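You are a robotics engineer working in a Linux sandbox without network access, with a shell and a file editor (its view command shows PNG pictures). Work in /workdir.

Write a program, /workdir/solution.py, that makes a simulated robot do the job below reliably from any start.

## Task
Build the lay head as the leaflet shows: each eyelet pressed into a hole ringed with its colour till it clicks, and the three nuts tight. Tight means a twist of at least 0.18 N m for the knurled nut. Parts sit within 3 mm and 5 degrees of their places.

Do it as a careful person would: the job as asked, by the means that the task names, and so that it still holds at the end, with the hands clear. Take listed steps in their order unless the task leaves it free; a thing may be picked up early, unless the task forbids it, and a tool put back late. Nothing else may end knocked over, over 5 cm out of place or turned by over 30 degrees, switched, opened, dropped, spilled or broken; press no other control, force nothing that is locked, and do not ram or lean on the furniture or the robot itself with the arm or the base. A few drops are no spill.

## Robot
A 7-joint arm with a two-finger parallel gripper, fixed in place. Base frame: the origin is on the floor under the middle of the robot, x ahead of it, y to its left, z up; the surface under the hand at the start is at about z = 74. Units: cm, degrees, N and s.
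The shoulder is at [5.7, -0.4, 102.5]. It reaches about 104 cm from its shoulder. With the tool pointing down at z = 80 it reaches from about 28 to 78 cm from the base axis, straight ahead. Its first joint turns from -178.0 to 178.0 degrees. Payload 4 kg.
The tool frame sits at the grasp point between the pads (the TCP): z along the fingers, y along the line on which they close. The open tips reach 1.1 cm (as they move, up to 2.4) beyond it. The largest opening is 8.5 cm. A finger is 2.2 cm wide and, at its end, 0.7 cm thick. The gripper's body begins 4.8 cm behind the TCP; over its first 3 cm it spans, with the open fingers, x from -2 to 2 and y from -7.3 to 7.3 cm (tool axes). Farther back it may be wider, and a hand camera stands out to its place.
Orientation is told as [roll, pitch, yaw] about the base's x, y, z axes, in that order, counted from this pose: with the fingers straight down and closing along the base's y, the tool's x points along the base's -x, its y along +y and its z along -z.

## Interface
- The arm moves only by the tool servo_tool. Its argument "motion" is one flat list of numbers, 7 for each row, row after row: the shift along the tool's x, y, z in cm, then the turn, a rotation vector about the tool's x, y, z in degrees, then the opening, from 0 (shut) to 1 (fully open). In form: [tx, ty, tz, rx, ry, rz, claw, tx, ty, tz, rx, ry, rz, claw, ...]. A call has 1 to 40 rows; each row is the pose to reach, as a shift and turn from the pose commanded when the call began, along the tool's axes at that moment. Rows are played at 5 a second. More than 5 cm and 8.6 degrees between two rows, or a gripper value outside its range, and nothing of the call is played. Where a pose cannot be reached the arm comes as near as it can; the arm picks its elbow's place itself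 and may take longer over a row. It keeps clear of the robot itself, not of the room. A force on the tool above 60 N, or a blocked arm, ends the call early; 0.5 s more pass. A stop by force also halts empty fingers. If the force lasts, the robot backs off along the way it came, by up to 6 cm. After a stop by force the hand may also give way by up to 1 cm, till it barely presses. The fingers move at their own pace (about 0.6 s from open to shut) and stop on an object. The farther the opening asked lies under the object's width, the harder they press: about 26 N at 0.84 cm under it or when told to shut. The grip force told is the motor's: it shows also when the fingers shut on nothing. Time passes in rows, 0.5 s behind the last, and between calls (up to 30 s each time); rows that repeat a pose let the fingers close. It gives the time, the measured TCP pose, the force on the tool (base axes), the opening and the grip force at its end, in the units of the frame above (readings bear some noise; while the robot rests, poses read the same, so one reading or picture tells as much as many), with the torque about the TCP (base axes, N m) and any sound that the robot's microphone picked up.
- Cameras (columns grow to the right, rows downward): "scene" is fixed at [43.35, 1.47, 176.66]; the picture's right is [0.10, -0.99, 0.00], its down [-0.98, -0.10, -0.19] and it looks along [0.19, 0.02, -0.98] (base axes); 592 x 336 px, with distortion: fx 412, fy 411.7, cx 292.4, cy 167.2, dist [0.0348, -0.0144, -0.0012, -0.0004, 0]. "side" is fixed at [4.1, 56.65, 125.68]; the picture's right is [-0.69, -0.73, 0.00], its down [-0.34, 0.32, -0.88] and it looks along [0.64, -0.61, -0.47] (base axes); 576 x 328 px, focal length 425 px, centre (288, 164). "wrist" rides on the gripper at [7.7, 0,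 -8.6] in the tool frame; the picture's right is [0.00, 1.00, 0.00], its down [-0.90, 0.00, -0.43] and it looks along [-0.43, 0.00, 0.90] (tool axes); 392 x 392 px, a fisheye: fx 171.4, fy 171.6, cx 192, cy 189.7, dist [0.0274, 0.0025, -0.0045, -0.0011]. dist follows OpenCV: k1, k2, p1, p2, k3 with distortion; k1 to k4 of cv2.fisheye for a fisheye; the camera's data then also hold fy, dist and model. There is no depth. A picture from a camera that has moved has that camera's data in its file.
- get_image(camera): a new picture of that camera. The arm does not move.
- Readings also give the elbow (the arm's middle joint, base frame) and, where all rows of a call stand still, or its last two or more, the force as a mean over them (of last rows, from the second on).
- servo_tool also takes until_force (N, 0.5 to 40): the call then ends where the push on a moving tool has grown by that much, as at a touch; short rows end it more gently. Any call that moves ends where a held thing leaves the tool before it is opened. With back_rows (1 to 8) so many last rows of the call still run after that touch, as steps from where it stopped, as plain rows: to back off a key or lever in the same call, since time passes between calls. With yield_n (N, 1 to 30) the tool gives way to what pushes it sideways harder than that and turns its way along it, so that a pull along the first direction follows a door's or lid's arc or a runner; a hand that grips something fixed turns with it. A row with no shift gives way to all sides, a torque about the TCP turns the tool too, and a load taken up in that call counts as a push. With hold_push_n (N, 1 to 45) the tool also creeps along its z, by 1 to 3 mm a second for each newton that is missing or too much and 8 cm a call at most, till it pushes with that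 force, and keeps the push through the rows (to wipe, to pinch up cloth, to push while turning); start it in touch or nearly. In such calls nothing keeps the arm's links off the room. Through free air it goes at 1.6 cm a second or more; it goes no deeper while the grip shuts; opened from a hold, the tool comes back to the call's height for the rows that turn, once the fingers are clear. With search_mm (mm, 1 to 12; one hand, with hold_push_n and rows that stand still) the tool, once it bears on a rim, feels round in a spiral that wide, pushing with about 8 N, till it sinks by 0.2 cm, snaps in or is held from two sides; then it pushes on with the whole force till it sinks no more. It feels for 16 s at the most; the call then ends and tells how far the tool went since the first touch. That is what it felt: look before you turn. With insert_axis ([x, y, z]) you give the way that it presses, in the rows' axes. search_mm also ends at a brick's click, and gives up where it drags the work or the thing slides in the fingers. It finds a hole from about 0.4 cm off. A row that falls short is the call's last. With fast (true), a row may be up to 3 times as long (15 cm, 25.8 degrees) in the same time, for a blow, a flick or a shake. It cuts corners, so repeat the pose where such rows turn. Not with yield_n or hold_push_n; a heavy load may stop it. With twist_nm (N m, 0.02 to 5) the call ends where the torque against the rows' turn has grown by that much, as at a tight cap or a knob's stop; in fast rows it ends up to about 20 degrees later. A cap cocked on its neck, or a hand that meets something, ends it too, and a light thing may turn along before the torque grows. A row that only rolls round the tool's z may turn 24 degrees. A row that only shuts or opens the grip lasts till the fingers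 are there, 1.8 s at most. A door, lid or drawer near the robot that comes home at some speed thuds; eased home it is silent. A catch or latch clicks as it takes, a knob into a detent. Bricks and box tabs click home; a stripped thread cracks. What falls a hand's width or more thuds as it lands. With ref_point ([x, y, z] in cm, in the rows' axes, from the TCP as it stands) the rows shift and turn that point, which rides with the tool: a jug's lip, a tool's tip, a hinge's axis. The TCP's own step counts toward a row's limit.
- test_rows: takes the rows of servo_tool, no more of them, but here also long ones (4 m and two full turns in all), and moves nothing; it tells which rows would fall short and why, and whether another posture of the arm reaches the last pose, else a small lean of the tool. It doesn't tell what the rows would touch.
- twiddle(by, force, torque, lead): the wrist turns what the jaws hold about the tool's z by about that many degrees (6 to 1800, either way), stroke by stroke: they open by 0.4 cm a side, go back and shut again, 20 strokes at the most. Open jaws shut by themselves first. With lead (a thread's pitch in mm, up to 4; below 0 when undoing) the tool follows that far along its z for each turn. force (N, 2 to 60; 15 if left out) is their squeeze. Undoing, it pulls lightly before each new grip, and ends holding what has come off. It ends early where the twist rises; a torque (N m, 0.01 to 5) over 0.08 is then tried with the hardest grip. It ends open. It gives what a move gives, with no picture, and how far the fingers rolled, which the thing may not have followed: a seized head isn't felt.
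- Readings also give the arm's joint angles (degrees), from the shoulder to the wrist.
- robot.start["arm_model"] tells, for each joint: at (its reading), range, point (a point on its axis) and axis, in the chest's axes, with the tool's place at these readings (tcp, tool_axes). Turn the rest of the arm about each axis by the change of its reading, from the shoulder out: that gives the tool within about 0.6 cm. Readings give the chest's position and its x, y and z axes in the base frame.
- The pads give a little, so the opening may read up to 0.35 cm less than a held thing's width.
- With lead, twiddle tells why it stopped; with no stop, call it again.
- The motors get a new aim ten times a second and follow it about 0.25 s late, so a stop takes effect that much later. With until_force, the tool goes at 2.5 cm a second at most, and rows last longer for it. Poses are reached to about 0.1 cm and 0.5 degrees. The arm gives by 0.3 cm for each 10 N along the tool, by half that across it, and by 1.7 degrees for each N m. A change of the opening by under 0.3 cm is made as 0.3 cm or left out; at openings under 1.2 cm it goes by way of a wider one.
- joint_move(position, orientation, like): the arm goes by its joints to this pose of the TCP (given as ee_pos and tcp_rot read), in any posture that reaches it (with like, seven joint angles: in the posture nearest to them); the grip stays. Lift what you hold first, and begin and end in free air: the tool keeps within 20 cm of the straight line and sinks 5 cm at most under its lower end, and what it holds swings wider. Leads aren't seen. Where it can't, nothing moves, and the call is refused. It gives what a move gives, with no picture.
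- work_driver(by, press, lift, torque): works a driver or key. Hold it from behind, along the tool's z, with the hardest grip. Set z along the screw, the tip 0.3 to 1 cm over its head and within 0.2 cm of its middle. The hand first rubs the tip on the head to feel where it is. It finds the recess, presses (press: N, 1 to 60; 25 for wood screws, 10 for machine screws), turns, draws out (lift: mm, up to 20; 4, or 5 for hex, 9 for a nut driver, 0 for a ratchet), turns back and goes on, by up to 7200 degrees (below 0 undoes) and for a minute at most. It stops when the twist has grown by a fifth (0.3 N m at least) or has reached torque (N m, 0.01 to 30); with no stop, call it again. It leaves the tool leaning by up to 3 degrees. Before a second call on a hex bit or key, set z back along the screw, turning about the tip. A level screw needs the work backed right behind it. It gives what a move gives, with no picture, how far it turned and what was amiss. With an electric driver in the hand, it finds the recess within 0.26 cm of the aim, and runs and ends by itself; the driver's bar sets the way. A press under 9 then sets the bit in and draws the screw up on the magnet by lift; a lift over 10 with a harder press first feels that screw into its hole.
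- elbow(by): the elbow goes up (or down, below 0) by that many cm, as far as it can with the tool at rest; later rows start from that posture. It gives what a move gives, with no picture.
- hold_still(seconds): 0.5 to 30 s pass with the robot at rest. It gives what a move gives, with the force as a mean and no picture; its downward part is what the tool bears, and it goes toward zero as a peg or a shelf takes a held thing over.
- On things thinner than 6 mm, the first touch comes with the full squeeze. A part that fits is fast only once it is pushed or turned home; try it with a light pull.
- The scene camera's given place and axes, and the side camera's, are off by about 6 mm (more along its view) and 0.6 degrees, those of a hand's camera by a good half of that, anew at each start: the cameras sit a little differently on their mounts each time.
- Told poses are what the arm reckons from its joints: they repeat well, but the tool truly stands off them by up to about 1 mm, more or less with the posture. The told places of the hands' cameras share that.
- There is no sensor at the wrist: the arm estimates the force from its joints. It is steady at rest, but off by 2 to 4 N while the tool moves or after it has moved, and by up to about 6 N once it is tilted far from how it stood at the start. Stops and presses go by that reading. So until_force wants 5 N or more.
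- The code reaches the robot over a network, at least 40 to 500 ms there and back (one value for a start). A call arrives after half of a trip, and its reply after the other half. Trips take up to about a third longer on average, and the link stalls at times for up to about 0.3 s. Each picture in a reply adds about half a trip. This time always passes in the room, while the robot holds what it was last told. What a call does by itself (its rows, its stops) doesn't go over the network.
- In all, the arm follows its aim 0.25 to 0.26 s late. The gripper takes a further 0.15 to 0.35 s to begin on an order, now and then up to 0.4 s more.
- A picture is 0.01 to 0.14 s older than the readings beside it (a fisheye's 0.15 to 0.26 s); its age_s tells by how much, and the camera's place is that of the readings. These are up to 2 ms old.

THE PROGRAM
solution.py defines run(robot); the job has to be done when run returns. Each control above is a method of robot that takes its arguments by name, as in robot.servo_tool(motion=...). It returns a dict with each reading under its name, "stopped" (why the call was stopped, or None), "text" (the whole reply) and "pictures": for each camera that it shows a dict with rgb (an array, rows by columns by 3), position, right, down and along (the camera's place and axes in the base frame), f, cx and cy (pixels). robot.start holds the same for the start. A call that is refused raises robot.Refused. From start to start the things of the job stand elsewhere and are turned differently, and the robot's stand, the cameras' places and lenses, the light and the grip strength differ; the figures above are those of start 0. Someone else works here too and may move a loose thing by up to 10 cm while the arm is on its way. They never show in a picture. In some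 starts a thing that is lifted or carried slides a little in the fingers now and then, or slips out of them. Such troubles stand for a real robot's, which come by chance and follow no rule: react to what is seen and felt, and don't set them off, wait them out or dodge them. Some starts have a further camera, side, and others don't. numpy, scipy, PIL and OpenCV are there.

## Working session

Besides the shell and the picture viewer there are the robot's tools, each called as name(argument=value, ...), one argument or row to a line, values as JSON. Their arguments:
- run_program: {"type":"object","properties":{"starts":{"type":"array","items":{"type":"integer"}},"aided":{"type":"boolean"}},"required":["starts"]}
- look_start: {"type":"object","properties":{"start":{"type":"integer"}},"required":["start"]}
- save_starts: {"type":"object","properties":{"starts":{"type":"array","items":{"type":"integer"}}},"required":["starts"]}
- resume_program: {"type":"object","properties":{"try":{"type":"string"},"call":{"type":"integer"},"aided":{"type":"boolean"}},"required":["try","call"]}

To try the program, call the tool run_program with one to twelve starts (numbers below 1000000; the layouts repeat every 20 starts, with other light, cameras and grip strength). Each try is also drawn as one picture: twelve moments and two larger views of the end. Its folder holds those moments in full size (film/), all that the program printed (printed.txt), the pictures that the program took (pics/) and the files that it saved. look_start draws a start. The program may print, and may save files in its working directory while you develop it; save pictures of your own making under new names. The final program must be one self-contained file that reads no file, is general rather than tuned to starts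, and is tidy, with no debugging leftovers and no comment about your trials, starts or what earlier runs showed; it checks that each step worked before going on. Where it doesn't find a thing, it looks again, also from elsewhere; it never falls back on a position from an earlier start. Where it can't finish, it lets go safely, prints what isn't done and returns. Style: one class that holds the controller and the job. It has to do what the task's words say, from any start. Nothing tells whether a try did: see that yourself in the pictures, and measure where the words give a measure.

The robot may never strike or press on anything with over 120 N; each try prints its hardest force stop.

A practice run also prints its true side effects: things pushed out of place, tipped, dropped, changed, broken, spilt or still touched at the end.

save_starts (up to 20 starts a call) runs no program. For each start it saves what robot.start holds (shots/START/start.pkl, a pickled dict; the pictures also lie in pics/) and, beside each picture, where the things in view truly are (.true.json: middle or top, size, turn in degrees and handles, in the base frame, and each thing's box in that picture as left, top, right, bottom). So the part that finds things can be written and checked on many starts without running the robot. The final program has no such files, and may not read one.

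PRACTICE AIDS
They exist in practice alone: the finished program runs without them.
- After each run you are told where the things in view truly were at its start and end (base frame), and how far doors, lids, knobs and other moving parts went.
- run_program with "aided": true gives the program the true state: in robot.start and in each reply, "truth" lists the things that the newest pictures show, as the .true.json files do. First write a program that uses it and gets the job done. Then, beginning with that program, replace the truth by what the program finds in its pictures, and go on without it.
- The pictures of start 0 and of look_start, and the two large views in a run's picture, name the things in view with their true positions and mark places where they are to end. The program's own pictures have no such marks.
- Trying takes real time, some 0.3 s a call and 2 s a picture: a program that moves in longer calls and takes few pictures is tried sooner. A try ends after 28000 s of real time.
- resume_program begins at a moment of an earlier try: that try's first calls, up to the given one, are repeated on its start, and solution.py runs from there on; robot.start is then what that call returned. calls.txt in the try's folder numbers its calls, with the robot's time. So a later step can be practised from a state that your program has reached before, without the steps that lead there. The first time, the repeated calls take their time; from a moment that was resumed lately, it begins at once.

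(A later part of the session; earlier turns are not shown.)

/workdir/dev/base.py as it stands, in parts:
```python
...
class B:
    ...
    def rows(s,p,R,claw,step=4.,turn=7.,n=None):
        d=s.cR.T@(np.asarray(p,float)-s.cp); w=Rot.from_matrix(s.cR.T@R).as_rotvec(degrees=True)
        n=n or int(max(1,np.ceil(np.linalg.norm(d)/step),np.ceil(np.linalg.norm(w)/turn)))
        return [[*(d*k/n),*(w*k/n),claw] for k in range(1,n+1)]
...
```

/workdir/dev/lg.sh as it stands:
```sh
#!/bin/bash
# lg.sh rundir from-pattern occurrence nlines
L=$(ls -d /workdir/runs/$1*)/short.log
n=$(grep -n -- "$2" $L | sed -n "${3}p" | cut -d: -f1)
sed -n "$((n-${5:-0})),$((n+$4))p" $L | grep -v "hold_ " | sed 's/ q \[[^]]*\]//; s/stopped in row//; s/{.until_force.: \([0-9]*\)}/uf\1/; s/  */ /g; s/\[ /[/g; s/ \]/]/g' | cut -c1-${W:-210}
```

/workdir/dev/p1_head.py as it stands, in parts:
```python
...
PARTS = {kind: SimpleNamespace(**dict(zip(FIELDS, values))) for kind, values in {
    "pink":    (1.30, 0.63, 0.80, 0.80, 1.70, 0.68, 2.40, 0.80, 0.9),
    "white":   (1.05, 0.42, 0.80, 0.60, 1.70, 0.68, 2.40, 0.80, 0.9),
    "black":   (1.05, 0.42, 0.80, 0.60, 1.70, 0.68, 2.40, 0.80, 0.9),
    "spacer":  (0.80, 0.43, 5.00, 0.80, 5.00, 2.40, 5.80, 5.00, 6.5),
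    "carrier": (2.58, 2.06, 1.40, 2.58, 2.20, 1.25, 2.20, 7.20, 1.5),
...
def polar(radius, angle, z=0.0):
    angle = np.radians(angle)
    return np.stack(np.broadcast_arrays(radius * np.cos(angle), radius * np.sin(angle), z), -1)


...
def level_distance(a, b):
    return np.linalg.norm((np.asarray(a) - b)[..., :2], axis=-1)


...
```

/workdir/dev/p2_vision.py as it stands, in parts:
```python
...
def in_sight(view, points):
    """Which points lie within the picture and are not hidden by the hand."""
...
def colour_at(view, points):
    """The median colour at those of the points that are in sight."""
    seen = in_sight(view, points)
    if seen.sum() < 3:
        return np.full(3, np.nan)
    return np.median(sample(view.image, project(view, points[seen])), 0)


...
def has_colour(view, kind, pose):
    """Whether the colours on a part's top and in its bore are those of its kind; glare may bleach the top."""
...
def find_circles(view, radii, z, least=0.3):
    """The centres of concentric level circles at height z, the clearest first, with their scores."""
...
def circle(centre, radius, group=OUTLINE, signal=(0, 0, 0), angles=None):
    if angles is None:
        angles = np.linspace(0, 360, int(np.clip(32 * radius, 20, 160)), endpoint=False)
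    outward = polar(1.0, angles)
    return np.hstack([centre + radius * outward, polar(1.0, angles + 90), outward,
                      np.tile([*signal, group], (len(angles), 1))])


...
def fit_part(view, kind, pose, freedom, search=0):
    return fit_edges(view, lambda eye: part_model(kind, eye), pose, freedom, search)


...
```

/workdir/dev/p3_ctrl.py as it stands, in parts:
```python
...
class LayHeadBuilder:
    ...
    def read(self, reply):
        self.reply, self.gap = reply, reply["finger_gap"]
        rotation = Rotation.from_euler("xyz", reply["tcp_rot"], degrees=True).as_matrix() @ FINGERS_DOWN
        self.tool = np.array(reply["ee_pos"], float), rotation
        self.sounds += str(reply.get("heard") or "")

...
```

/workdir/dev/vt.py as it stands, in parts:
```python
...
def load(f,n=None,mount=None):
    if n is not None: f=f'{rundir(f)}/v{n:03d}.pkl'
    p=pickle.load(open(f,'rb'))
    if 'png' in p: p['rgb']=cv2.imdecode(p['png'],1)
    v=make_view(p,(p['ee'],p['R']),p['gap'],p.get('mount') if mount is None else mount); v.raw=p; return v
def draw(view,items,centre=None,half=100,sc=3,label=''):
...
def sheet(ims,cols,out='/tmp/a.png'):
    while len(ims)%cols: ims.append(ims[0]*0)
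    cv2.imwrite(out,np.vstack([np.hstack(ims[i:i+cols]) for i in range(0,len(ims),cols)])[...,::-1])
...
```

```bash
cd /workdir; cat > dev/st1.py <<'EOF'
import re,sys,glob
import numpy as np
for d in sys.argv[1:]:
    L=open(glob.glob(f'/workdir/runs/{d}*')[0]+'/short.log').read().split('\n')
    print(d)
    for i,l in enumerate(L):
        if '> fit_eyelet' in l: kind=l.split()[2]; held=[]
        if '< fit_held' in l: held.append(re.search(r'P\(\[([^\]]*)\]',l).group(1).split())
        if '> lower' in l and '0.8 ]' in l or '> lower' in l and ' 0.8]' in l:
            st=np.array(re.search(r'\[([^\]]*)\]',l).group(1).split(),float); out=[]
            for m in L[i+1:i+14]:
                if '> release' in m or '> feel_in' in m: break
                if 'servo' in m:
                    p=np.array(re.search(r'\[([^\]]*)\]',m).group(1).split(),float)-st[:3]
                    uf=re.search(r"until_force': (\d+)",m)
                    if uf: out.append(f"{uf.group(1)}:({p[0]:+.2f},{p[1]:+.2f},{p[2]:+.2f}){'S' if 'snap' in m else ''}")
            print(kind[0],int(st[3]),' '.join(out), 'hx',[h[0] for h in held])
EOF
python3 dev/st1.py 013_start1 013_start4 013_start5 013_start7 | cut -c1-190
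```

```text
013_start1
p 5 7:(+0.04,+0.00,+0.78) 7:(+0.02,+0.00,+0.76) 20:(+0.00,+0.03,+0.75) 36:(-0.04,-0.03,+0.46) hx ['-0.33', '-0.37', '-0.29']
p 40 7:(+0.04,-0.05,+0.72) 7:(+0.02,-0.06,+0.69) 20:(+0.03,-0.06,+0.70) 36:(-0.06,-0.04,-0.04) hx ['-0.26', '-0.37', '-0.18']
p 0 7:(+0.08,+0.01,+0.76) 7:(+0.04,+0.00,+0.72) 20:(+0.03,-0.01,+0.69) 36:(+0.03,-0.02,+0.64) hx ['-0.21', '-0.2', '-0.13']
w 30 7:(+0.01,-0.03,+0.77) 7:(-0.02,-0.04,+0.69) 20:(-0.01,-0.06,+0.14) 36:(-0.07,-0.09,+0.03)S hx ['-0.41', '-0.34', '-0.27']
w 40 7:(+0.03,+0.00,+0.68) 7:(+0.01,+0.00,+0.63) 20:(+0.01,-0.01,+0.03)S hx ['-0.24', '-0.33', '-0.13']
w 10 7:(+0.10,-0.01,+0.78) 7:(+0.08,-0.03,+0.75) 20:(+0.07,-0.03,+0.75) 36:(+0.03,+0.00,-0.02)S hx ['-0.27', '-0.3', '-0.3']
w -5 7:(+0.10,-0.05,+0.81) 7:(+0.08,-0.05,+0.79) hx ['-0.2', '-0.19', '-0.18']
w -45 7:(+0.03,+0.00,+0.80) 7:(+0.01,+0.01,+0.78) 20:(-0.02,+0.01,+0.76) 36:(+0.01,+0.09,+0.75) hx ['-0.22', '-0.19', '-0.05']
w -25 7:(+0.02,+0.07,+0.77) 7:(-0.02,+0.02,+0.67) 20:(-0.01,-0.01,+0.15) 36:(-0.07,+0.00,+0.04)S hx ['-0.24', '-0.13', '-0.16']
b -10 7:(+0.04,-0.04,+0.80) 7:(+0.01,-0.03,+0.76) 20:(+0.00,-0.01,+0.77) 36:(+0.00,+0.04,+0.43) hx ['-0.16', '-0.21', '-0.02']
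b 0 7:(+0.25,+0.01,+0.88) hx ['0.24', '0.21', '0.32']
b 0 7:(+0.00,+0.02,+0.75) 7:(-0.01,+0.01,+0.72) 20:(-0.01,+0.01,+0.72) 36:(-0.04,-0.04,+0.55) hx ['-0.3', '-0.23', '-0.23']
013_start4
p 5 7:(+0.02,+0.02,+0.70) 7:(-0.03,+0.02,+0.62) 20:(-0.01,-0.03,+0.01)S hx ['-0.15', '-0.26', '-0.19']
p 40 7:(-0.01,-0.04,+0.52) 7:(+0.00,+0.02,+0.13) 20:(+0.03,-0.01,+0.01)S hx ['-0.15', '-0.19', '-0.07']
p 0 7:(-0.04,-0.01,+0.45) 7:(-0.02,-0.03,+0.12) 20:(+0.00,-0.04,+0.02)S hx ['-0.18', '-0.11', '-0.09']
w 45 7:(+0.02,-0.03,+0.49) 7:(+0.02,-0.06,+0.13) 20:(-0.01,-0.04,+0.01)S hx ['-0.28', '-0.15', '-0.05']
w 35 7:(+0.03,+0.00,+0.70) 7:(+0.03,+0.00,+0.65) 20:(+0.00,-0.04,+0.02)S hx ['-0.15', '-0.09', '-0.08']
w 10 7:(+0.01,-0.01,+0.72) 7:(+0.00,+0.00,+0.71) 20:(-0.03,+0.00,+0.66) 36:(-0.12,-0.01,-0.15) hx ['-0.22', '-0.07', '-0.11']
w 0 7:(-0.06,-0.01,+0.45) 7:(-0.05,+0.01,+0.17) 20:(-0.05,-0.02,-0.01)S hx ['-0.21', '-0.04', '0.03']
w -60 7:(-0.02,+0.03,+0.70) 7:(-0.03,+0.03,+0.65) 20:(-0.04,+0.04,+0.03)S hx ['-0.31', '-0.19', '-0.09']
w -50 7:(+0.01,+0.00,+0.74) 7:(-0.02,+0.01,+0.71) 20:(-0.03,+0.01,+0.56) 36:(-0.04,-0.01,-0.11)S hx ['-0.19', '-0.05', '-0.06']
b -15 7:(-0.02,-0.03,+0.77) 7:(-0.05,-0.02,+0.73) 20:(-0.02,-0.03,+0.74) 36:(+0.06,-0.05,-0.13) hx ['-0.23', '-0.24', '-0.17']
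b 5 7:(+0.04,-0.02,+0.52) 7:(+0.05,-0.01,+0.14) 20:(+0.05,-0.02,-0.03)S hx ['-0.23', '-0.27', '-0.01']
b -5 7:(+0.01,-0.04,+0.50) 7:(+0.00,-0.02,+0.12) 20:(-0.04,-0.03,+0.00)S hx ['-0.45', '-0.31', '-0.34']
013_start5
p 0 7:(+0.03,+0.02,+0.72) 7:(+0.01,+0.00,+0.67) 20:(-0.02,+0.00,+0.00)S hx ['-0.16', '-0.18', '-0.15']
p 20 7:(+0.01,-0.05,+0.75) 20:(-0.07,-0.06,+0.02)S hx ['-0.19', '-0.1', '-0.12']
p 0 7:(+0.03,+0.03,+0.68) 7:(+0.01,+0.01,+0.63) 20:(+0.00,-0.01,+0.00)S hx ['-0.15', '-0.11', '-0.13']
w 10 7:(+0.02,-0.02,+0.72) 7:(-0.01,-0.04,+0.67) 20:(+0.00,-0.06,+0.15) 36:(+0.03,-0.04,-0.13)S hx ['-0.1', '-0.05', '-0.16']
w 15 7:(+0.04,+0.02,+0.79) hx ['-0.15', '-0.14', '-0.12']
w 5 7:(+0.04,+0.01,+0.79) 7:(+0.03,+0.01,+0.78) 20:(+0.03,+0.02,+0.77) 36:(-0.11,-0.04,-0.07) hx ['-0.23', '-0.06', '-0.16']
w 0 7:(+0.00,-0.04,+0.73) 20:(-0.02,-0.04,+0.04)S hx ['-0.1', '-0.05', '-0.06']
w -55 7:(+0.02,+0.01,+0.72) 7:(+0.01,+0.00,+0.71) 20:(+0.00,+0.02,+0.67) 36:(-0.02,+0.02,-0.05)S hx ['-0.11', '-0.03', '-0.']
w -60 7:(+0.02,+0.03,+0.77) 7:(+0.01,+0.04,+0.75) 20:(+0.00,+0.04,+0.74) 36:(-0.03,+0.07,+0.66) hx ['-0.24', '-0.07', '0.02']
b 20 7:(+0.00,-0.02,+0.70) 7:(+0.01,-0.05,+0.14) 20:(-0.02,-0.04,+0.04)S hx ['-0.17', '-0.01', '-0.01']
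b 5 7:(+0.05,-0.01,+0.70) 7:(+0.03,-0.02,+0.68) 20:(-0.01,-0.02,-0.08)S hx ['-0.13', '-0.11', '0.01']
b -5 7:(-0.04,+0.01,+0.51) 7:(-0.03,+0.01,+0.12) 20:(-0.05,+0.00,-0.02)S hx ['-0.32', '-0.19', '-0.24']
013_start7
p 10 7:(-0.03,-0.03,+0.48) 7:(-0.04,-0.01,+0.11) 20:(-0.05,-0.02,-0.02)S hx ['-0.3', '-0.39', '-0.24']
p -25 7:(+0.00,-0.04,+0.73) 7:(-0.02,-0.04,+0.71) 20:(-0.04,+0.00,-0.06)S hx ['-0.15', '-0.24', '-0.16']
p 5 7:(-0.04,-0.05,+0.51) 7:(+0.00,-0.05,+0.13) 20:(-0.03,-0.01,+0.00)S hx ['-0.18', '-0.26', '-0.13']
w 40 7:(+0.00,-0.04,+0.46) 7:(+0.02,-0.04,+0.12) 20:(+0.00,-0.07,+0.00)S hx ['-0.11', '-0.1', '-0.08']
w 50 7:(-0.02,-0.07,+0.70) 7:(-0.02,-0.06,+0.70) 20:(-0.01,-0.07,-0.02)S hx ['-0.13', '-0.22', '-0.13']
w 10 7:(-0.07,+0.00,+0.52) 7:(-0.06,+0.00,+0.14) 20:(-0.07,-0.04,+0.03)S hx ['-0.27', '-0.21', '-0.17']
w 0 7:(-0.07,+0.01,+0.70) 7:(-0.02,+0.01,+0.15) 20:(-0.06,-0.04,+0.02)S hx ['-0.21', '-0.04', '-0.11']
w -40 7:(-0.04,+0.01,+0.44) 7:(-0.02,+0.03,+0.15) 20:(-0.03,+0.00,+0.02)S hx ['-0.2', '-0.41', '0.04']
w -15 7:(-0.04,+0.00,+0.50) 7:(-0.04,+0.02,+0.13) 20:(-0.03,-0.02,-0.02)S hx ['-0.21', '-0.3', '-0.14']
b 0 7:(-0.01,-0.01,+0.72) 7:(-0.03,-0.01,+0.71) 20:(-0.04,-0.02,+0.68) 36:(+0.00,-0.04,-0.11) hx ['-0.24', '-0.16', '-0.12']
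b 0 7:(+0.00,-0.04,+1.69) hx ['-0.1', '-0.2', '-0.16']
b 0 7:(-0.06,-0.24,+1.69) hx ['-0.2', '-0.01']
b 0 7:(-0.09,-0.11,+1.66) hx ['-0.2', '-0.15']
```

```bash
cd /workdir; W=420 dev/lg.sh 013_start1 "> feel_in" 1 12 3; W=420 dev/lg.sh 013_start1 "> feel_in" 2 12 3;  W=420 dev/lg.sh 013_start5 "> feel_in" 1 12 3; grep -c "> feel_in" runs/013*/short.log
```

```text
 #249 servo 379.1 [63.24 -4.04 79.71] [-0.2, 0.1, -4.7] e [0.08 -0.05 1.29] F [0.1, 0.5, 1.8] Mz 0.15 g 2.09 41.3 uf7 3: TOUCH 
 < height_over 0.79
 < lower 0.79
 > feel_in P([-6.89 -5.79 0.8],[0. 0. 0.]) 
 #250 servo 383.1 [63.1 -4.08 79.05] [0.1, -0.2, -4.8] e [-0.06 -0.09 -0.66] F [-1.17, 0.46, 8.03] Mz 0.06 g 2.09 40.8 {'hold_push_n': 9, 'search_mm': 4, 'insert_axis': [-0.0, -0.0, 1.0000000000000002]} 4: it sank and bears again, or is held from two sides; the commanded pose is now the measured one {'the tool went since the first touch': [-0.13, -0.04, -0.63]}
 < height_over 0.13
 < feel_in 0.13
 < height_over 0.13
 #251 servo 384.4 [63.12 -4.08 79.05] [0.1, -0.2, -4.8] e [0.02 0. 0.63] F [1.0, 0.1, 1.7] Mz 0.08 g 2.09 40.9 uf7 3: TOUCH 
 < height_over 0.13
 > press [20,36] 
 #252 servo 386.3 [63.13 -4.04 78.93] [0.1, -0.1, -4.8] e [0.03 0.04 2.88] F [0.7, -0.4, 0.4] Mz 0.09 g 2.09 40.9 uf20 6: TOUCH {'heard': 'snap'}
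 < press True
 > release 
 > ease 
 #253 servo 387.9 [63.13 -4.04 78.93] [0.1, -0.2, -4.8] e [0.03 0.04 0.] F [0.91, -0.33, 0.99] Mz 0.07 g 3.11 0.0 
 #363 servo 551.8 [61.57 1.72 79.58] [0.3, -1.4, 0.2] e [0.25 0.01 0.38] F [2.6, 0.8, 1.0] Mz 0.35 g 2.09 40.8 uf7 6: TOUCH 
 < height_over 0.87
 < lower 0.87
 > feel_in P([-9. 0. 0.8],[0. 0. 0.]) 
 #364 servo 557.4 [61.24 1.67 78.79] [0.2, -1.1, 0.2] e [-0.08 -0.04 -0.79] F [1.89, 1.03, 7.3] Mz 0.17 g 2.09 41.1 {'hold_push_n': 9, 'search_mm': 4, 'insert_axis': [-0.0, -0.0, 1.0]} 4: it sank and bears again, or is held from two sides; the commanded pose is now the measured one {'the tool went since the first touch': [-0.34, -0.07, -0.78]}
 < height_over 0.08
 < feel_in 0.08
 < height_over 0.08
 #365 servo 558.6 [61.25 1.68 78.79] [0.2, -1.1, 0.2] e [0.01 0.01 0.58] F [2.1, -0.4, 0.9] Mz 0.16 g 2.09 40.7 uf7 2: TOUCH 
 < height_over 0.08
 > press [20,36] 
 #366 servo 560.5 [61.27 1.69 78.64] [0.1, -1.0, 0.2] e [0.03 0.02 2.85] F [2.5, 0.0, -0.2] Mz 0.15 g 2.09 40.9 uf20 6: TOUCH {'heard': 'snap'}
 < press True
 > release 
 > ease 
 #367 servo 562.1 [61.26 1.69 78.64] [0.1, -1.0, 0.2] e [0.02 0.02 0.] F [2.54, -0.07, -1.08] Mz 0.1 g 3.11 0.1 
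 #199 servo 313.5 [62.88 13.2 79.48] [0.1, 0.0, 15.3] e [0.04 0.02 0.29] F [-0.8, 0.9, 2.2] Mz 0.11 g 2.08 37.0 uf7 6: TOUCH 
 < height_over 0.79
 < lower 0.79
 > feel_in P([-1.56 8.86 0.8],[0. 0. 0.]) 
 #200 servo 317.6 [62.8 13.23 78.84] [-0.4, 0.2, 15.0] e [-0.04 0.05 -0.64] F [-3.06, -0.66, 8.14] Mz 0.06 g 2.08 36.8 {'hold_push_n': 9, 'search_mm': 4, 'insert_axis': [-0.0, -0.0, 1.0]} 4: it sank and bears again, or is held from two sides; the commanded pose is now the measured one {'the tool went since the first touch': [-0.08, 0.03, -0.63]}
 < height_over 0.15
 < feel_in 0.15
 < height_over 0.15
 #201 servo 318.9 [62.81 13.21 78.83] [0.1, 0.3, 15.0] e [0.01 -0.02 0.64] F [-3.0, -0.2, 0.5] Mz -0.01 g 2.08 36.8 uf7 3: TOUCH 
 < height_over 0.14
 > press [20,36] 
 #202 servo 321.0 [62.82 13.17 78.71] [0.0, 0.5, 15.0] e [0.02 -0.06 2.88] F [-4.4, -2.1, 2.0] Mz 0.04 g 2.08 36.7 uf20 7: TOUCH {'heard': 'snap'}
 < press True
 > release 
 > ease 
 #203 servo 322.8 [62.83 13.19 78.73] [0.2, 0.0, 15.0] e [0.03 -0.04 0.02] F [-1.78, -1.24, 1.89] Mz -0.05 g 3.12 0.0 
runs/013_start1/short.log:3
runs/013_start3/short.log:3
runs/013_start4/short.log:0
runs/013_start5/short.log:1
runs/013_start6/short.log:3
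runs/013_start7/short.log:3
```

```bash
cd /workdir; W=330 dev/lg.sh 013_start4 "> start_nut" 1 62 0 | grep -v "PIC\|fit_plate\|track_pl" | tail -36
```

```text
 #477 servo 760.1 [57.92 -13.11 78.12] [-0.2, 0.1, -15.2] e [-0.02 0.01 -0.03] F [-0.3, 0.37, 1.74] Mz -0.03 g 2.68 22.7 
 < fit_held fit(P([-0.18 0.04 1.45],[23.2 176.3 0.4]),q=0.86,n=48)
 #480 servo 763.5 [57.95 -13.09 80.64] [-0.2, 0.1, -15.2] e [0.01 0.03 -0.] F [1.3, 2.3, -0.5] Mz -0.01 g 2.68 22.5 
 > line_up P([6.4 0. 7.95],[0. 0. 0.]) 
 #481 servo 767.2 [76.49 4.19 88.13] [-0.1, 0.4, 29.9] e [0.03 0.01 -0.1] F [-0.3, -0.1, -0.1] Mz -0.09 g 2.68 22.9 
 < fit_held fit(P([-0.19 0.04 1.45],[23.2 175.9 0.5]),q=0.88,n=49)
 #484 servo 770.0 [76.43 4.14 87.23] [0.0, 0.1, 29.8] e [-0.03 -0.01 0.02] F [-0.4, 0.2, -0.5] Mz -0.05 g 2.68 22.6 
 #485 servo 771.1 [76.45 4.17 86.71] [0.1, 0.1, 29.8] e [-0.01 0.02 -0.02] F [-1.2, 0.1, -0.6] Mz 0.05 g 2.68 22.6 uf10 
 < fit_held fit(P([-0.18 0.04 1.45],[23.2 176.6 0.4]),q=0.89,n=50)
 < line_up [76.44 4.19 85.33 30. -0.]
 > lower [76.44 4.19 85.33 30. -0.] P([6.4 0. 7.95],[0. 0. 0.]) {'rest_on': 0.7}
 #488 servo 773.8 [76.43 4.14 86.44] [0.1, 0.1, 29.8] e [-0.01 -0.05 0.01] F [-0.6, -0.4, 0.1] Mz -0.01 g 2.68 23.0 
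 #489 servo 775.7 [76.48 4.19 85.99] [0.1, 0.0, 29.8] e [0.04 -0. 0.36] F [-1.4, -1.1, 4.7] Mz 0.11 g 2.68 22.8 uf7 
 #490 servo 776.6 [76.48 4.19 85.99] [0.1, 0.0, 29.8] e [0.04 -0. 0.46] F [-1.8, -1.1, 6.0] Mz 0.1 g 2.68 23.1 uf7 
 < height_over 0.66
 < lower 0.66
 #491 servo 777.6 [76.48 4.19 85.99] [0.1, -0.1, 29.7] e [0.04 -0. 0.76] F [-3.2, -1.2, 9.7] Mz 0.09 g 2.68 22.4 
 #492 servo 782.1 [76.47 4.12 85.78] [0.2, 0.0, -89.9] e [0.03 -0.07 0.6] F [-1.7, 0.3, 8.1] Mz 0.08 g 2.64 23.3 
 #493 servo 783.4 [76.47 4.12 85.78] [0.2, -0.1, -89.9] e [0.03 -0.07 -0.05] F [0.03, 0.31, 1.1] Mz 0.07 g 2.64 23.2 
 > ease 
 > tighten_nut nut P([6.4 0. 7.95],[0. 0. 0.]) 
 #494 twidd 842.6 [76.48 4.16 85.54] [-0.3, 0.2, -139.7] e F [-1.88, -0.48, -1.31] Mz 0.02 g 4.08 0.1 {'by': 1800, 'force': 15, 'torque': 0.3, 'lead': 1.25} {'fingers rolled': 770.0, 'strokes': 5}
 #495 twidd 915.6 [76.53 4.25 85.23] [0.4, 0.7, -140.2] e F [-0.31, 2.57, 0.44] Mz 0.19 g 4.08 0.1 {'by': 1800, 'force': 15, 'torque': 0.3, 'lead': 1.25} {'fingers rolled': 900.0, 'strokes': 6}
 #496 twidd 991.9 [76.46 4.2 85.13] [-0.5, -0.6, 91.6] e F [-1.2, 1.26, 0.95] Mz -0.12 g 4.08 0.1 {'by': 1800, 'force': 15, 'torque': 0.3, 'lead': 1.25} the twist at the wrist rose to the torque asked for {'fingers rolled': 476.0, 'strokes': 8}
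 #497 servo 995.4 [76.42 4.26 85.04] [0.0, 0.1, -0.3] e [-0.04 0.06 -0.09] F [-0.2, 1.6, 0.3] Mz 0.17 g 4.08 0.1 
 #498 servo 997.3 [76.43 4.17 85.14] [-0.1, 0.0, -0.2] e [-0.03 -0.03 0.01] F [-0.78, 0.6, 0.02] Mz 0.11 g 2.68 22.6 
 < height_over -0.19
 #499 servo 1002.2 [76.36 4.25 85.11] [-0.1, 0.1, -29.6] e [-0.1 0.05 -0.02] F [-1.8, 0.3, -0.4] Mz 0.33 g 2.64 23.0 {'twist_nm': 0.35} 
 > release 
 > ease 
 #500 servo 1004.0 [76.46 4.18 85.13] [-0.1, 0.1, -30.2] e [0. -0.02 0.] F [-1.83, -0.04, 0.62] Mz 0.03 g 3.8 0.1 
 #501 servo 1005.4 [76.43 4.24 87.25] [-0.1, 0.1, -30.1] e [-0.03 0.04 0.02] F [0.6, 0.9, 0.3] Mz 0.03 g 3.8 0.1 
 > fit_nut nut P([-3.2 5.54 7.95],[0. 0. 0.]) 
 > start_nut nut P([-3.2 5.54 7.95],[0. 0. 0.]) 
 > take nut P([-3.2 5.54 7.95],[0. 0. 0.]) 
 > close_in nut P([-3.2 5.54 7.95],[0. 0. 0.]) 
```

```bash
cd /workdir; for r in 009_start0 013_start1 013_start4 013_start5; do grep -B3 "twist_nm" runs/$r/short.log | grep -v "^--" | sed 's/ q \[[^]]*\]//; s/  */ /g' | awk '/height_over/{printf "%s | ", $3; next} {match($0,/Mz [-0-9.]+ g [0-9.]+ [0-9.]+/); s=substr($0,RSTART,RLENGTH); match($0,/\] \[[^]]*\] e/); printf "%s %s | ", s, ($0~/twist_nm/? substr($0,RSTART+2,RLENGTH-4) substr($0,index($0,"twist_nm")+15,90) "\n":"")}'; grep -c twidd runs/$r/short.log; grep twidd runs/$r/short.log | sed 's/.*lead.: 1.25}//' | tr -d '\n' | sed "s/'fingers rolled'://g; s/'strokes'://g; s/the twist at the wrist rose to the torque asked for/T/g"; echo; done; ls runs/013_start4 | grep -v pkl; cat runs/013_start4/printed.txt | head
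```

```text
11
  { 930.0,  6}  { 900.0,  6} T { 151.0,  6}  { 930.0,  6}  { 900.0,  6}  { 596.0,  8} T { 303.0,  6}  { 750.0,  5}  { 900.0,  6}  { 720.0,  6} T { 58.0,  4}
Mz -0.08 g 3.96 0.0  | Mz 0.04 g 2.68 40.7  | 0.10 | Mz -0.18 g 2.68 40.9 [0.1, 0.0, -1.8]} stopped in row 3: the torque grew by the amount asked; the commanded pose is now the mea
 | Mz 0.09 g 4.03 0.2  | Mz 0.15 g 2.72 40.9  | 0.23 | Mz 0.0 g 2.65 40.3 [0.1, 0.0, -13.5]} stopped in row 8: the torque grew by the amount asked; the commanded pose is now the mea
 | Mz 0.05 g 4.03 0.0  | Mz 0.13 g 2.65 40.9  | 0.43 | Mz 0.08 g 2.65 41.1 [0.0, 0.0, -6.0]} stopped in row 4: the torque grew by the amount asked; the commanded pose is now the mea
 | 9
  { 770.0,  5}  { 900.0,  6} T { 270.0,  4}  { 770.0,  5}  { 900.0,  6} T { 245.0,  4}  { 780.0,  5}  { 900.0,  6} T { 270.0,  4}
Mz 0.17 g 4.08 0.1  | Mz 0.11 g 2.68 22.6  | -0.19 | Mz 0.33 g 2.64 23.0 [-0.1, 0.1, -29.6]} 
 | Mz -0.06 g 4.08 0.1  | Mz -0.16 g 2.68 22.5  | -0.18 | Mz -0.05 g 2.64 22.9 [0.1, 0.1, -5.9]} stopped in row 4: the torque grew by the amount asked; the commanded pose is now the mea
 | Mz -0.1 g 4.08 0.0  | Mz -0.32 g 2.68 22.1  | -0.16 | Mz -0.21 g 2.64 22.8 [-0.2, 0.1, -5.4]} stopped in row 4: the torque grew by the amount asked; the commanded pose is now the mea
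 | 12
  { 770.0,  5}  { 900.0,  6} T { 476.0,  8}  { 770.0,  5}  { 900.0,  6}  { 720.0,  6} T { 1.0,  2}  { 780.0,  5}  { 900.0,  6}  { 720.0,  6}  { 357.0,  6} T { 372.0,  8}
Mz 0.05 g 4.08 0.0  | Mz -0.04 g 2.72 36.7  | 0.06 | Mz -0.02 g 2.64 36.3 [0.0, 0.0, -14.7]} stopped in row 8: the torque grew by the amount asked; the commanded pose is now the mea
 | Mz 0.07 g 4.08 0.0  | Mz -0.05 g 2.72 37.0  | 0.05 | Mz 0.09 g 2.64 37.0 [0.0, 0.0, -15.9]} stopped in row 9: the torque grew by the amount asked; the commanded pose is now the mea
 | Mz -0.07 g 3.96 0.1  | Mz 0.09 g 2.72 36.2  | 0.09 | Mz -0.07 g 2.64 36.9 [0.1, 0.0, -18.9]} stopped in row 11: the torque grew by the amount asked; the commanded pose is now the me
 | 9
  { 780.0,  5}  { 720.0,  5} T { 424.0,  5}  { 770.0,  5}  { 720.0,  5} T { 424.0,  5}  { 780.0,  5}  { 720.0,  5} T { 424.0,  5}
calls.txt
film
film.png
pics
printed.txt
short.log
solution.py
```

```bash
cd /workdir; cat > dev/st2.py <<'EOF'
import re,sys,glob
import numpy as np
for d in sys.argv[1:]:
    L=open(glob.glob(f'/workdir/runs/{d}*')[0]+'/short.log').read().split('\n')
    print(d); rows=[]; nf=0
    for i,l in enumerate(L):
        if '> close_in' in l: kind=l.split()[2]; nf=0; held=[]; rows.append([kind,0,held,[]])
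        if '< find' in l: rows[-1][1]+=1
        if '< track_plate' in l: rows[-1][3].append(float(l.split()[-1]))
        if '< fit_held' in l:
            m=re.search(r'P\(\[([^\]]*)\],\[([^\]]*)\]\),q=([\d.]+),n=(\d+)',l); held.append([*map(float,m.group(1).split()),float(m.group(3)),int(m.group(4))])
    for k,nf,h,tp in rows:
        h=np.array(h)
        if len(h)>1 and (nf>1 or np.abs(h[1:,:3]-h[0,:3]).max()>0.22 or h[:,3].min()<0.65 or max(tp)>0.15): print(' ',k,nf,np.round(h,2).tolist(),tp)
EOF
python3 dev/st2.py 009_start0 013_start1 013_start3 013_start4 013_start5 013_start6 013_start7 | cut -c1-220
```

```text
009_start0
  white 1 [[-0.16, 0.03, 1.92, 0.83, 45.0], [0.02, 0.02, 1.67, 0.81, 42.0], [-0.08, 0.03, 1.81, 0.85, 44.0]] [0.03, 0.01]
  white 1 [[-0.2, 0.04, 1.97, 0.9, 47.0], [0.09, 0.03, 1.57, 0.88, 43.0], [-0.12, 0.04, 1.86, 0.88, 45.0]] [0.04, 0.02]
  white 1 [[-0.27, 0.01, 1.95, 0.81, 42.0], [-0.19, 0.02, 1.84, 0.72, 36.0], [-0.08, 0.07, 1.71, 0.73, 35.0]] [0.03, 0.03]
  black 1 [[-0.26, 0.03, 2.09, 0.89, 50.0], [-0.08, 0.02, 1.83, 0.8, 44.0], [0.04, 0.03, 1.67, 0.79, 42.0]] [0.04, 0.05]
013_start1
  spacer 1 [[-0.03, 0.05, -0.15, 0.67, 14.0], [-0.04, 0.0, -0.11, 0.9, 18.0], [-0.05, 0.04, 0.14, 1.0, 21.0]] [0.07, 0.02]
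  spacer 1 [[-0.07, 0.04, -0.1, 0.73, 16.0], [-0.12, 0.03, 0.14, 1.0, 22.0], [-0.11, 0.03, 0.24, 1.0, 22.0]] [0.08, 0.03]
013_start3
  pink 1 [[-0.36, -0.0, 2.1, 0.9, 56.0], [-0.29, 0.01, 1.88, 0.92, 55.0], [-0.28, 0.02, 1.97, 0.88, 53.0]] [0.02, 0.07]
  pink 1 [[-0.26, 0.01, 2.05, 0.85, 52.0], [0.01, -0.09, 1.69, 0.77, 44.0], [-0.14, -0.0, 1.87, 0.74, 46.0]] [0.05, 0.05]
013_start4
  pink 1 [[-0.18, 0.05, 1.94, 0.82, 47.0], [-0.11, 0.05, 1.68, 0.94, 51.0], [-0.09, 0.06, 1.8, 0.88, 49.0]] [0.04, 0.04]
  white 1 [[-0.28, 0.04, 2.16, 0.87, 45.0], [-0.15, 0.03, 2.01, 0.77, 40.0], [-0.05, -0.01, 1.91, 0.63, 34.0]] [0.04, 0.03]
  white 1 [[-0.22, 0.06, 2.09, 0.84, 43.0], [-0.07, 0.06, 1.86, 0.81, 39.0], [-0.11, 0.03, 1.92, 0.78, 38.0]] [0.02, 0.02]
  white 1 [[-0.21, 0.04, 1.99, 0.85, 41.0], [-0.04, 0.06, 1.73, 0.83, 39.0], [0.03, 0.11, 1.63, 0.82, 37.0]] [0.04, 0.05]
  white 1 [[-0.31, 0.06, 2.04, 0.84, 41.0], [-0.19, 0.04, 1.91, 0.8, 40.0], [-0.09, 0.0, 1.75, 0.65, 30.0]] [0.07, 0.01]
  black 1 [[-0.23, 0.06, 1.98, 0.84, 42.0], [-0.27, 0.03, 2.12, 0.79, 42.0], [-0.01, 0.04, 1.69, 0.65, 33.0]] [0.1, 0.04]
  spacer 1 [[-0.28, 0.07, 0.36, 0.74, 20.0], [-0.15, 0.03, -0.09, 1.0, 24.0], [-0.17, 0.05, 0.29, 0.89, 24.0]] [0.06, 0.02]
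  spacer 1 [[-0.05, 0.03, 0.08, 0.61, 14.0], [-0.12, 0.06, 0.25, 1.0, 25.0], [-0.12, 0.05, 0.26, 1.0, 25.0]] [0.04, 0.01]
  spacer 1 [[-0.07, 0.12, 0.09, 0.56, 14.0], [-0.1, 0.03, 0.12, 0.86, 19.0], [-0.09, 0.05, 0.14, 0.88, 21.0]] [0.02, 0.01]
  die 1 [[0.05, 0.05, 1.05, 0.76, 89.0], [0.14, 0.03, 0.83, 0.81, 95.0], [0.09, 0.03, 0.98, 0.88, 103.0]] [0.05, 0.04]
013_start5
  white 3 [[-0.1, 0.01, 1.85, 0.91, 50.0], [-0.05, 0.03, 1.82, 0.87, 46.0], [-0.16, 0.02, 1.99, 0.95, 54.0]] [0.02, 0.02]
  white 4 [[-0.15, 0.01, 1.9, 0.89, 49.0], [-0.14, 0.01, 1.93, 0.89, 50.0], [-0.12, 0.01, 1.89, 0.91, 51.0]] [0.04, 0.03]
  white 2 [[-0.23, 0.02, 2.0, 0.81, 44.0], [-0.06, -0.03, 1.81, 0.85, 44.0], [-0.16, -0.02, 1.92, 0.89, 48.0]] [0.02, 0.03]
  white 4 [[-0.1, 0.03, 1.91, 0.93, 50.0], [-0.05, -0.01, 1.86, 0.89, 50.0], [-0.06, -0.01, 1.87, 0.89, 49.0]] [0.03, 0.07]
  white 4 [[-0.11, 0.03, 1.93, 0.91, 48.0], [-0.03, 0.01, 1.82, 0.93, 50.0], [-0.0, 0.01, 1.78, 0.91, 49.0]] [0.05, 0.02]
  white 1 [[-0.24, 0.03, 2.13, 0.87, 52.0], [-0.07, 0.03, 1.91, 0.77, 46.0], [0.02, 0.01, 1.79, 0.82, 49.0]] [0.03, 0.01]
  black 1 [[-0.17, 0.0, 1.93, 0.85, 47.0], [-0.01, 0.02, 1.7, 0.92, 46.0], [-0.01, 0.01, 1.69, 0.84, 43.0]] [0.03, 0.04]
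  spacer 1 [[0.02, 0.03, -0.07, 0.59, 13.0], [-0.07, 0.03, 0.13, 1.0, 23.0], [-0.09, 0.02, 0.23, 0.96, 23.0]] [0.04, 0.03]
  die 1 [[0.19, 0.02, 0.83, 0.79, 92.0], [0.04, 0.0, 1.08, 0.94, 110.0], [0.11, 0.01, 0.96, 0.91, 106.0]] [0.02, 0.02]
013_start6
  white 2 [[-0.26, 0.02, 1.98, 0.89, 47.0], [0.0, -0.0, 1.66, 0.82, 45.0], [-0.16, 0.03, 1.86, 0.88, 45.0], [-0.21, 0.03, 1.92, 0.86, 42.0], [-0.22, 0.02, 1.94, 0.86, 44.0], [0.12, 0.03, 1.48, 0.78, 38.0], [-0.1, 0.05, 1
013_start7
  white 1 [[-0.2, 0.06, 2.03, 0.88, 45.0], [-0.41, 0.04, 2.3, 0.82, 46.0], [0.04, 0.07, 1.74, 0.73, 38.0]] [0.05, 0.02]
```

```bash
cd /workdir; grep "< find\|< close_in\|> close_in\|PIC\|> notice" runs/013_start5/short.log | sed -n '30,100p' | grep -v "> notice" | sed 's/,\[0. 0. 0.\])//; s/  */ /g' | cut -c1-70 | awk '/PIC/{printf "%s ", $3; next} {printf "\n%s ", $0}' | head -40; echo; python3 - <<'EOF'
import json
t=json.load(open('/workdir/shots/5/pics/000_scene.true.json')) if False else None
import glob
f=glob.glob('/workdir/shots/5/**/*scene*.true.json',recursive=True)[0]
t=json.load(open(f))
for o in (t if isinstance(t,list) else t.get('things',t)): print(str(o)[:110])
EOF
```

```text
v018 v019 
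 < close_in [fit(P([64.04 40.21 76.43],q=0.88,n=0),[64.04 40.21 78.11  v020 v021 v022 
 > close_in pink P([ 1.7 -2.94 0.8 ]  
 < find fit(P([58.51 24.05 76.43],q=0.82,n=0) v023 v024 
 < close_in [fit(P([58.48 24.02 76.43],q=1.00,n=0),[58.48 24.02 78.11  
 > close_in pink P([ 1.7 -2.94 0.8 ]  v025 
 < find fit(P([58.44 23.97 76.43],q=0.99,n=0) v026 v027 
 < close_in [fit(P([58.48 24.04 76.42],q=0.99,n=0),[58.48 24.04 78.1 2 v028 v029 v030 
 > close_in white P([8.46 3.08 0.8 ]  
 < find fit(P([58.44 29.39 76.43],q=0.96,n=0) v031 
 < find fit(P([64.05 24. 76.43],q=0.94,n=0) v032 
 < find fit(P([58.49 40.22 76.43],q=0.88,n=0) v033 v034 
 < close_in [fit(P([58.48 40.23 76.43],q=1.00,n=0),[58.48 40.23 78.15  v035 v036 v037 
 > close_in white P([-1.56 8.86 0.8 ]  
 < find fit(P([58.46 29.43 76.44],q=0.90,n=0) v038 
 < find fit(P([64.05 24.04 76.43],q=0.96,n=0) v039 
 < find fit(P([64.07 34.8 76.44],q=0.88,n=0) v040 
 < find fit(P([69.67 29.4 76.44],q=0.91,n=0) v041 v042 
 < close_in [fit(P([69.64 29.41 76.44],q=0.92,n=0),[69.64 29.41 78.15  v043 v044 v045 
 > close_in white P([-6.89 5.79 0.8 ]  
 < find fit(P([69.66 34.77 76.44],q=0.86,n=0) v046 
 < find fit(P([64.08 24.03 76.43],q=0.95,n=0) v047 v048 
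 < close_in [fit(P([64.06 23.99 76.44],q=0.97,n=0),[64.06 23.99 78.15  v049 v050 v051 
 > close_in white P([-6.89 -5.79 0.8 ]  v052 
{'name': 'lay plate', 'centre': [61.5, 4.2, 78.4], 'size': [22.0, 22.0, 8.8], 'yaw': -108.0, 'tilt': 0, 'foot_
{'name': 'die carrier', 'centre': [74.5, -21.8, 75.1], 'size': [13.4, 11.9, 2.2], 'yaw': -102.0, 'tilt': 0, 'f
{'name': 'closing die', 'centre': [66.0, -37.2, 75.4], 'size': [4.0, 4.0, 2.8], 'yaw': -112.0, 'tilt': 0, 'foo
{'name': 'long spacer', 'centre': [62.0, -13.5, 77.3], 'size': [1.6, 1.6, 5.0], 'yaw': -90.0, 'tilt': 0, 'foot
{'name': 'long spacer', 'centre': [62.0, -20.0, 77.3], 'size': [1.6, 1.6, 5.0], 'yaw': -90.0, 'tilt': 0, 'foot
{'name': 'long spacer', 'centre': [62.0, -26.5, 77.3], 'size': [1.6, 1.6, 5.0], 'yaw': -90.0, 'tilt': 0, 'foot
{'name': 'pink eyelet', 'centre': [58.5, 34.8, 75.6], 'size': [2.6, 2.6, 1.7], 'yaw': -90.0, 'tilt': 0, 'foot_
{'name': 'pink eyelet', 'centre': [64.1, 40.2, 75.6], 'size': [2.6, 2.6, 1.7], 'yaw': -90.0, 'tilt': 0, 'foot_
{'name': 'pink eyelet', 'centre': [58.5, 24.0, 75.6], 'size': [2.6, 2.6, 1.7], 'yaw': -90.0, 'tilt': 0, 'foot_
{'name': 'black eyelet', 'centre': [64.1, 29.4, 75.6], 'size': [2.1, 2.1, 1.7], 'yaw': -90.0, 'tilt': 0, 'foot
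{'name': 'white eyelet', 'centre': [69.7, 34.8, 75.6], 'size': [2.1, 2.1, 1.7], 'yaw': -90.0, 'tilt': 0, 'foot
{'name': 'white eyelet', 'centre': [58.5, 40.2, 75.6], 'size': [2.1, 2.1, 1.7], 'yaw': -80.0, 'tilt': 0, 'foot
{'name': 'black eyelet', 'centre': [69.7, 24.0, 75.6], 'size': [2.1, 2.1, 1.7], 'yaw': -90.0, 'tilt': 0, 'foot
{'name': 'white eyelet', 'centre': [58.5, 29.4, 75.6], 'size': [2.1, 2.1, 1.7], 'yaw': -90.0, 'tilt': 0, 'foot
{'name': 'white eyelet', 'centre': [64.1, 34.8, 75.6], 'size': [2.1, 2.1, 1.7], 'yaw': -90.0, 'tilt': 0, 'foot
{'name': 'black eyelet', 'centre': [69.7, 40.2, 75.6], 'size': [2.1, 2.1, 1.7], 'yaw': -90.0, 'tilt': 0, 'foot
```

```bash
cd /workdir/dev; cat > /tmp/q.py <<'EOF'
exec(open('/workdir/dev/vt.py').read().split("if __name__")[0])
ims=[]
for n,xy in ((31,(58.46,29.4)),(32,(64.05,24)),(40,(64.07,34.8)),(47,(64.07,24.0))):
    v=load('13_5',n); top=np.array([*xy,76.43]); part=PARTS['white']
    t,b=(colour_at(v, top+polar(r, np.arange(0, 360, 15))) for r in ((part.radius + part.bore) / 2, 0.55 * part.bore))
    f=fit_part(v,'white',(top,np.eye(3)),(1,1,.05,0,0,0),2)
    print(n,t,b,has_colour(v,'white',(top,np.eye(3))),f.quality,[ (c.round(1),round(float(s),2)) for c,s in find_circles(v,(1.05,.42),76.43) if level_distance(c,top)<1])
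    ims.append(draw(v,[],top,half=50,sc=3,label=str(n)))
sheet(ims,4)
EOF
python3 /tmp/q.py
```

```text
31 [254.28 254.24 243.6 ] [103.58  96.96  83.3 ] True 0.948051948051948 [(array([58.4, 29.4, 76.4]), 0.98)]
32 [255.26 256.83 244.4 ] [91.44 86.76 73.62] False 1.0 [(array([64. , 24. , 76.4]), 0.96)]
40 [254.12 255.46 246.6 ] [90.44 83.11 71.66] False 1.0 [(array([64. , 34.7, 76.4]), 0.96)]
47 [255.4  254.61 245.01] [132.56 126.52 113.01] True 0.974025974025974 [(array([64. , 24. , 76.4]), 0.94)]
```

View /tmp/a.png

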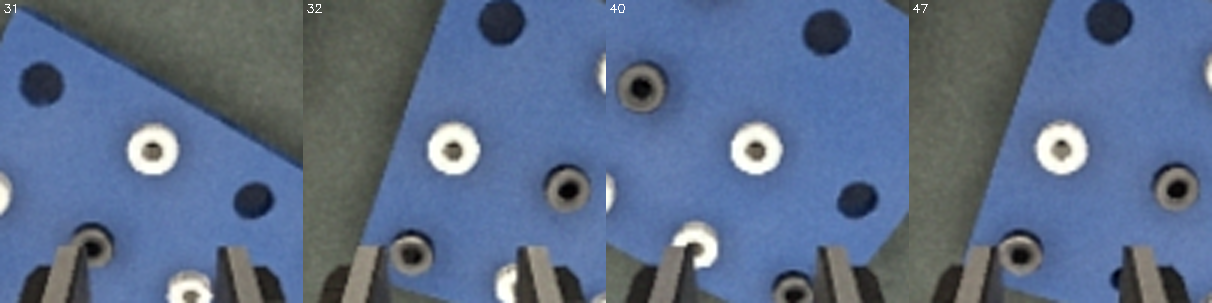

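```bash
cd /workdir/dev; cat > col1.py <<'EOF'
exec(open('/workdir/dev/vt.py').read().split("if __name__")[0])
rows=[]
for d in sorted(glob.glob('/workdir/runs/013_*')+glob.glob('/workdir/runs/009_*')+glob.glob('/workdir/runs/008_*')):
    fs=sorted(glob.glob(d+'/v*.pkl'))
    last=pickle.load(open(fs[-1],'rb'))
    if 'mount' not in last: print('skip',d); continue
    for f in fs:
        v=load(f,mount=last['mount']); 
        tr=v.raw.get('truth') or []
        for o in tr:
            k=o['name'].split()[0]
            if o['name']=='long spacer': k='spacer'
            if o['name']=='closing die': k='die'
            if k not in PARTS: continue
            part=PARTS[k]; top=np.array(o['centre'])+[0,0,part.height/2]
            if abs(top[2]-74-part.stored)>0.15: continue
            if not in_sight(v,top+polar(part.radius,np.arange(0,360,30))).all(): continue
            ray=top-v.eye; dist=np.linalg.norm(ray); ang=np.degrees(np.arccos(-ray[2]/dist))
            if ang>50: continue
            fit=fit_part(v,k,(top,np.eye(3)),(0.3,0.3,0,0,0,0),2)
            top=fit.pose[0]
            t,b=(colour_at(v, top+polar(r, np.arange(0, 360, 15))) for r in ((part.radius + part.bore) / 2, 0.55 * part.bore))
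            toward=np.degrees(np.arctan2(-ray[1],-ray[0]))
            s=colour_at(v, top+polar(part.radius,toward+np.arange(-40,41,10),-0.5*part.head))
            w=colour_at(v, top+polar(part.bore,toward+180+np.arange(-40,41,10),-0.35))
            rows.append(dict(k=k,f=f,dist=dist,ang=ang,q=fit.quality,t=t,b=b,s=s,w=w,top=top))
pickle.dump(rows,open('/tmp/col.pkl','wb')); print(len(rows))
EOF
time python3 col1.py
```

```text
1296
real	1m1.397s
user	1m0.712s
sys	0m0.664s
```

```bash
cd /workdir/dev; cat > /tmp/q.py <<'EOF'
import pickle,numpy as np,cv2
R=pickle.load(open('/tmp/col.pkl','rb'))
col=dict(pink=(255,0,255),white=(0,160,0),black=(0,0,0),spacer=(255,0,0),die=(0,128,255))
def plot(fx,fy,xl,yl,lab):
    im=np.full((400,400,3),255,np.uint8)
    for r in R:
        if r['q']<0.75: continue
        x,y=fx(r),fy(r)
        if np.isnan(x+y): continue
        cv2.circle(im,(int((x-xl[0])/(xl[1]-xl[0])*399),int(399-(y-yl[0])/(yl[1]-yl[0])*399)),2,col[r['k']],-1)
    cv2.putText(im,f'{lab} x{xl} y{yl}',(3,12),0,0.4,(0,0,0),1); cv2.rectangle(im,(0,0),(399,399),(0,0,0)); return im
ims=[plot(lambda r:r['t'][1],lambda r:r['b'][1],(0,300),(0,300),'topG boreG'),
plot(lambda r:r['t'][1],lambda r:r['s'][1],(0,300),(0,300),'topG sideG'),
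plot(lambda r:r['t'][0]-r['t'][1],lambda r:r['b'][0]-r['b'][1],(-30,120),(-30,120),'top R-G, bore R-G')]
cv2.imwrite('/tmp/a.png',np.hstack(ims))
for k in col:
    a=[r for r in R if r['k']==k]; print(k,len(a),np.mean([r['q']>0.75 for r in a]).round(2),np.percentile([r['t'][1] for r in a if r['q']>.75],[0,1,5,50,95,99,100]).round(), np.nanpercentile([r['b'][1] for r in a if r['q']>.75],[0,1,5,50,95,99,100]).round())
EOF
python3 /tmp/q.py
```

```text
pink 204 1.0 [156. 163. 174. 194. 212. 216. 221.] [ 17.  30.  40.  55.  75.  90. 100.]
white 380 1.0 [187. 199. 203. 234. 257. 265. 277.] [ 32.  72.  83. 113. 149. 165. 193.]
black 451 0.98 [ 79.  83.  90. 107. 127. 134. 140.] [-0.  3.  5. 18. 46. 55. 59.]
spacer 229 0.96 [136. 156. 172. 206. 244. 256. 265.] [ 11.  12.  16.  48.  94. 109. 152.]
die 32 0.94 [153. 156. 163. 190. 218. 222. 224.] [ 20.  24.  33.  62.  98. 109. 112.]
```

View /tmp/a.png

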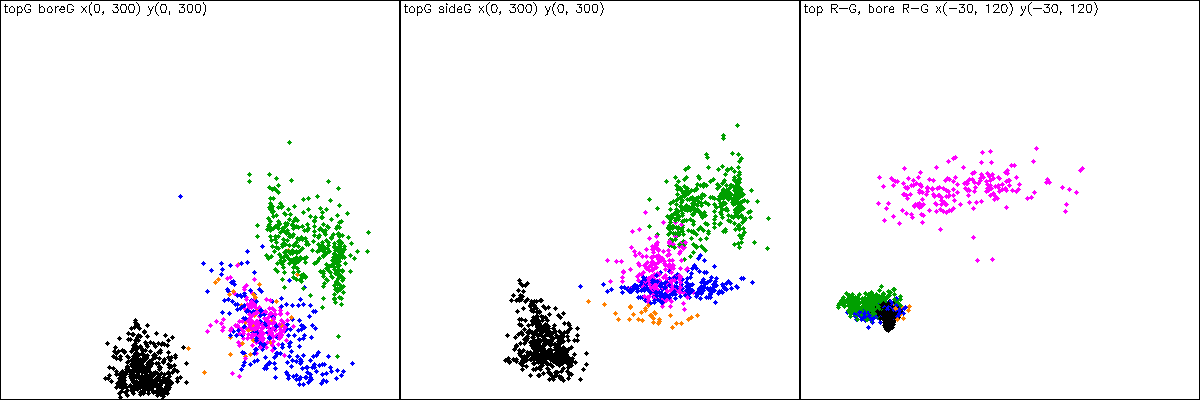

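```bash
cd /workdir/dev; cat > /tmp/q.py <<'EOF'
import pickle,numpy as np,cv2
R=[r for r in pickle.load(open('/tmp/col.pkl','rb')) if r['q']>.75]
for name,f in dict(side=lambda r:r['s'][1],wall=lambda r:r['w'][1],sb=lambda r:r['s'][1]+r['b'][1],red=lambda r:r['b'][0]-r['b'][1],redw=lambda r:r['w'][0]-r['w'][1],reds=lambda r:r['s'][0]-r['s'][1],tb=lambda r:r['t'][2]/r['t'][0]).items():
  for k in ('white','spacer','pink','black'):
    print(name,k,np.nanpercentile([f(r) for r in R if r['k']==k],[0,1,5,50,95,99,100]).round(2 if name=='tb' else 0))
print(np.percentile([r['ang'] for r in R],[0,5,50]))
EOF
python3 /tmp/q.py
```

```text
side white [105. 113. 118. 146. 171. 184. 205.]
side spacer [ 72.  72.  76.  83.  95. 103. 108.]
side pink [ 67.  69.  74.  94. 118. 133. 140.]
side black [14. 15. 20. 38. 72. 84. 89.]
wall white [ 51.  86.  96. 122. 150. 164. 188.]
wall spacer [  9.  12.  16.  41.  80.  95. 148.]
wall pink [ 46.  50.  55.  72.  99. 104. 126.]
wall black [ 1.  5.  8. 20. 43. 52. 55.]
sb white [189. 204. 220. 261. 299. 316. 343.]
sb spacer [ 89.  92.  96. 131. 178. 188. 237.]
sb pink [100. 113. 123. 153. 179. 190. 192.]
sb black [ 24.  26.  31.  61.  98. 108. 129.]
red white [-1.  1.  2.  6.  9. 11. 12.]
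red spacer [-3. -1.  0.  3.  5.  8.  9.]
red pink [22. 31. 39. 49. 58. 62. 64.]
red black [-4. -3. -1.  3.  5.  6.  7.]
redw white [-0.  0.  2.  6. 10. 10. 12.]
redw spacer [-4. -1.  0.  3.  6.  7.  9.]
redw pink [36. 36. 40. 52. 62. 69. 71.]
redw black [-2. -1.  0.  3.  5.  6.  8.]
reds white [-11.  -9.  -7.  -1.   5.   6.   8.]
reds spacer [-17. -16. -14. -10.  -2.   3.   6.]
reds pink [18. 20. 25. 37. 52. 60. 64.]
reds black [-15. -13. -12.  -8.  -5.  -4.  -3.]
tb white [0.88 0.9  0.92 1.   1.06 1.07 1.08]
tb spacer [0.9  0.9  0.92 0.99 1.07 1.08 1.14]
tb pink [0.68 0.7  0.75 0.88 0.99 1.02 1.03]
tb black [0.86 0.87 0.9  0.96 1.04 1.07 1.09]
[ 3.28475357 18.10575417 36.02613451]
```

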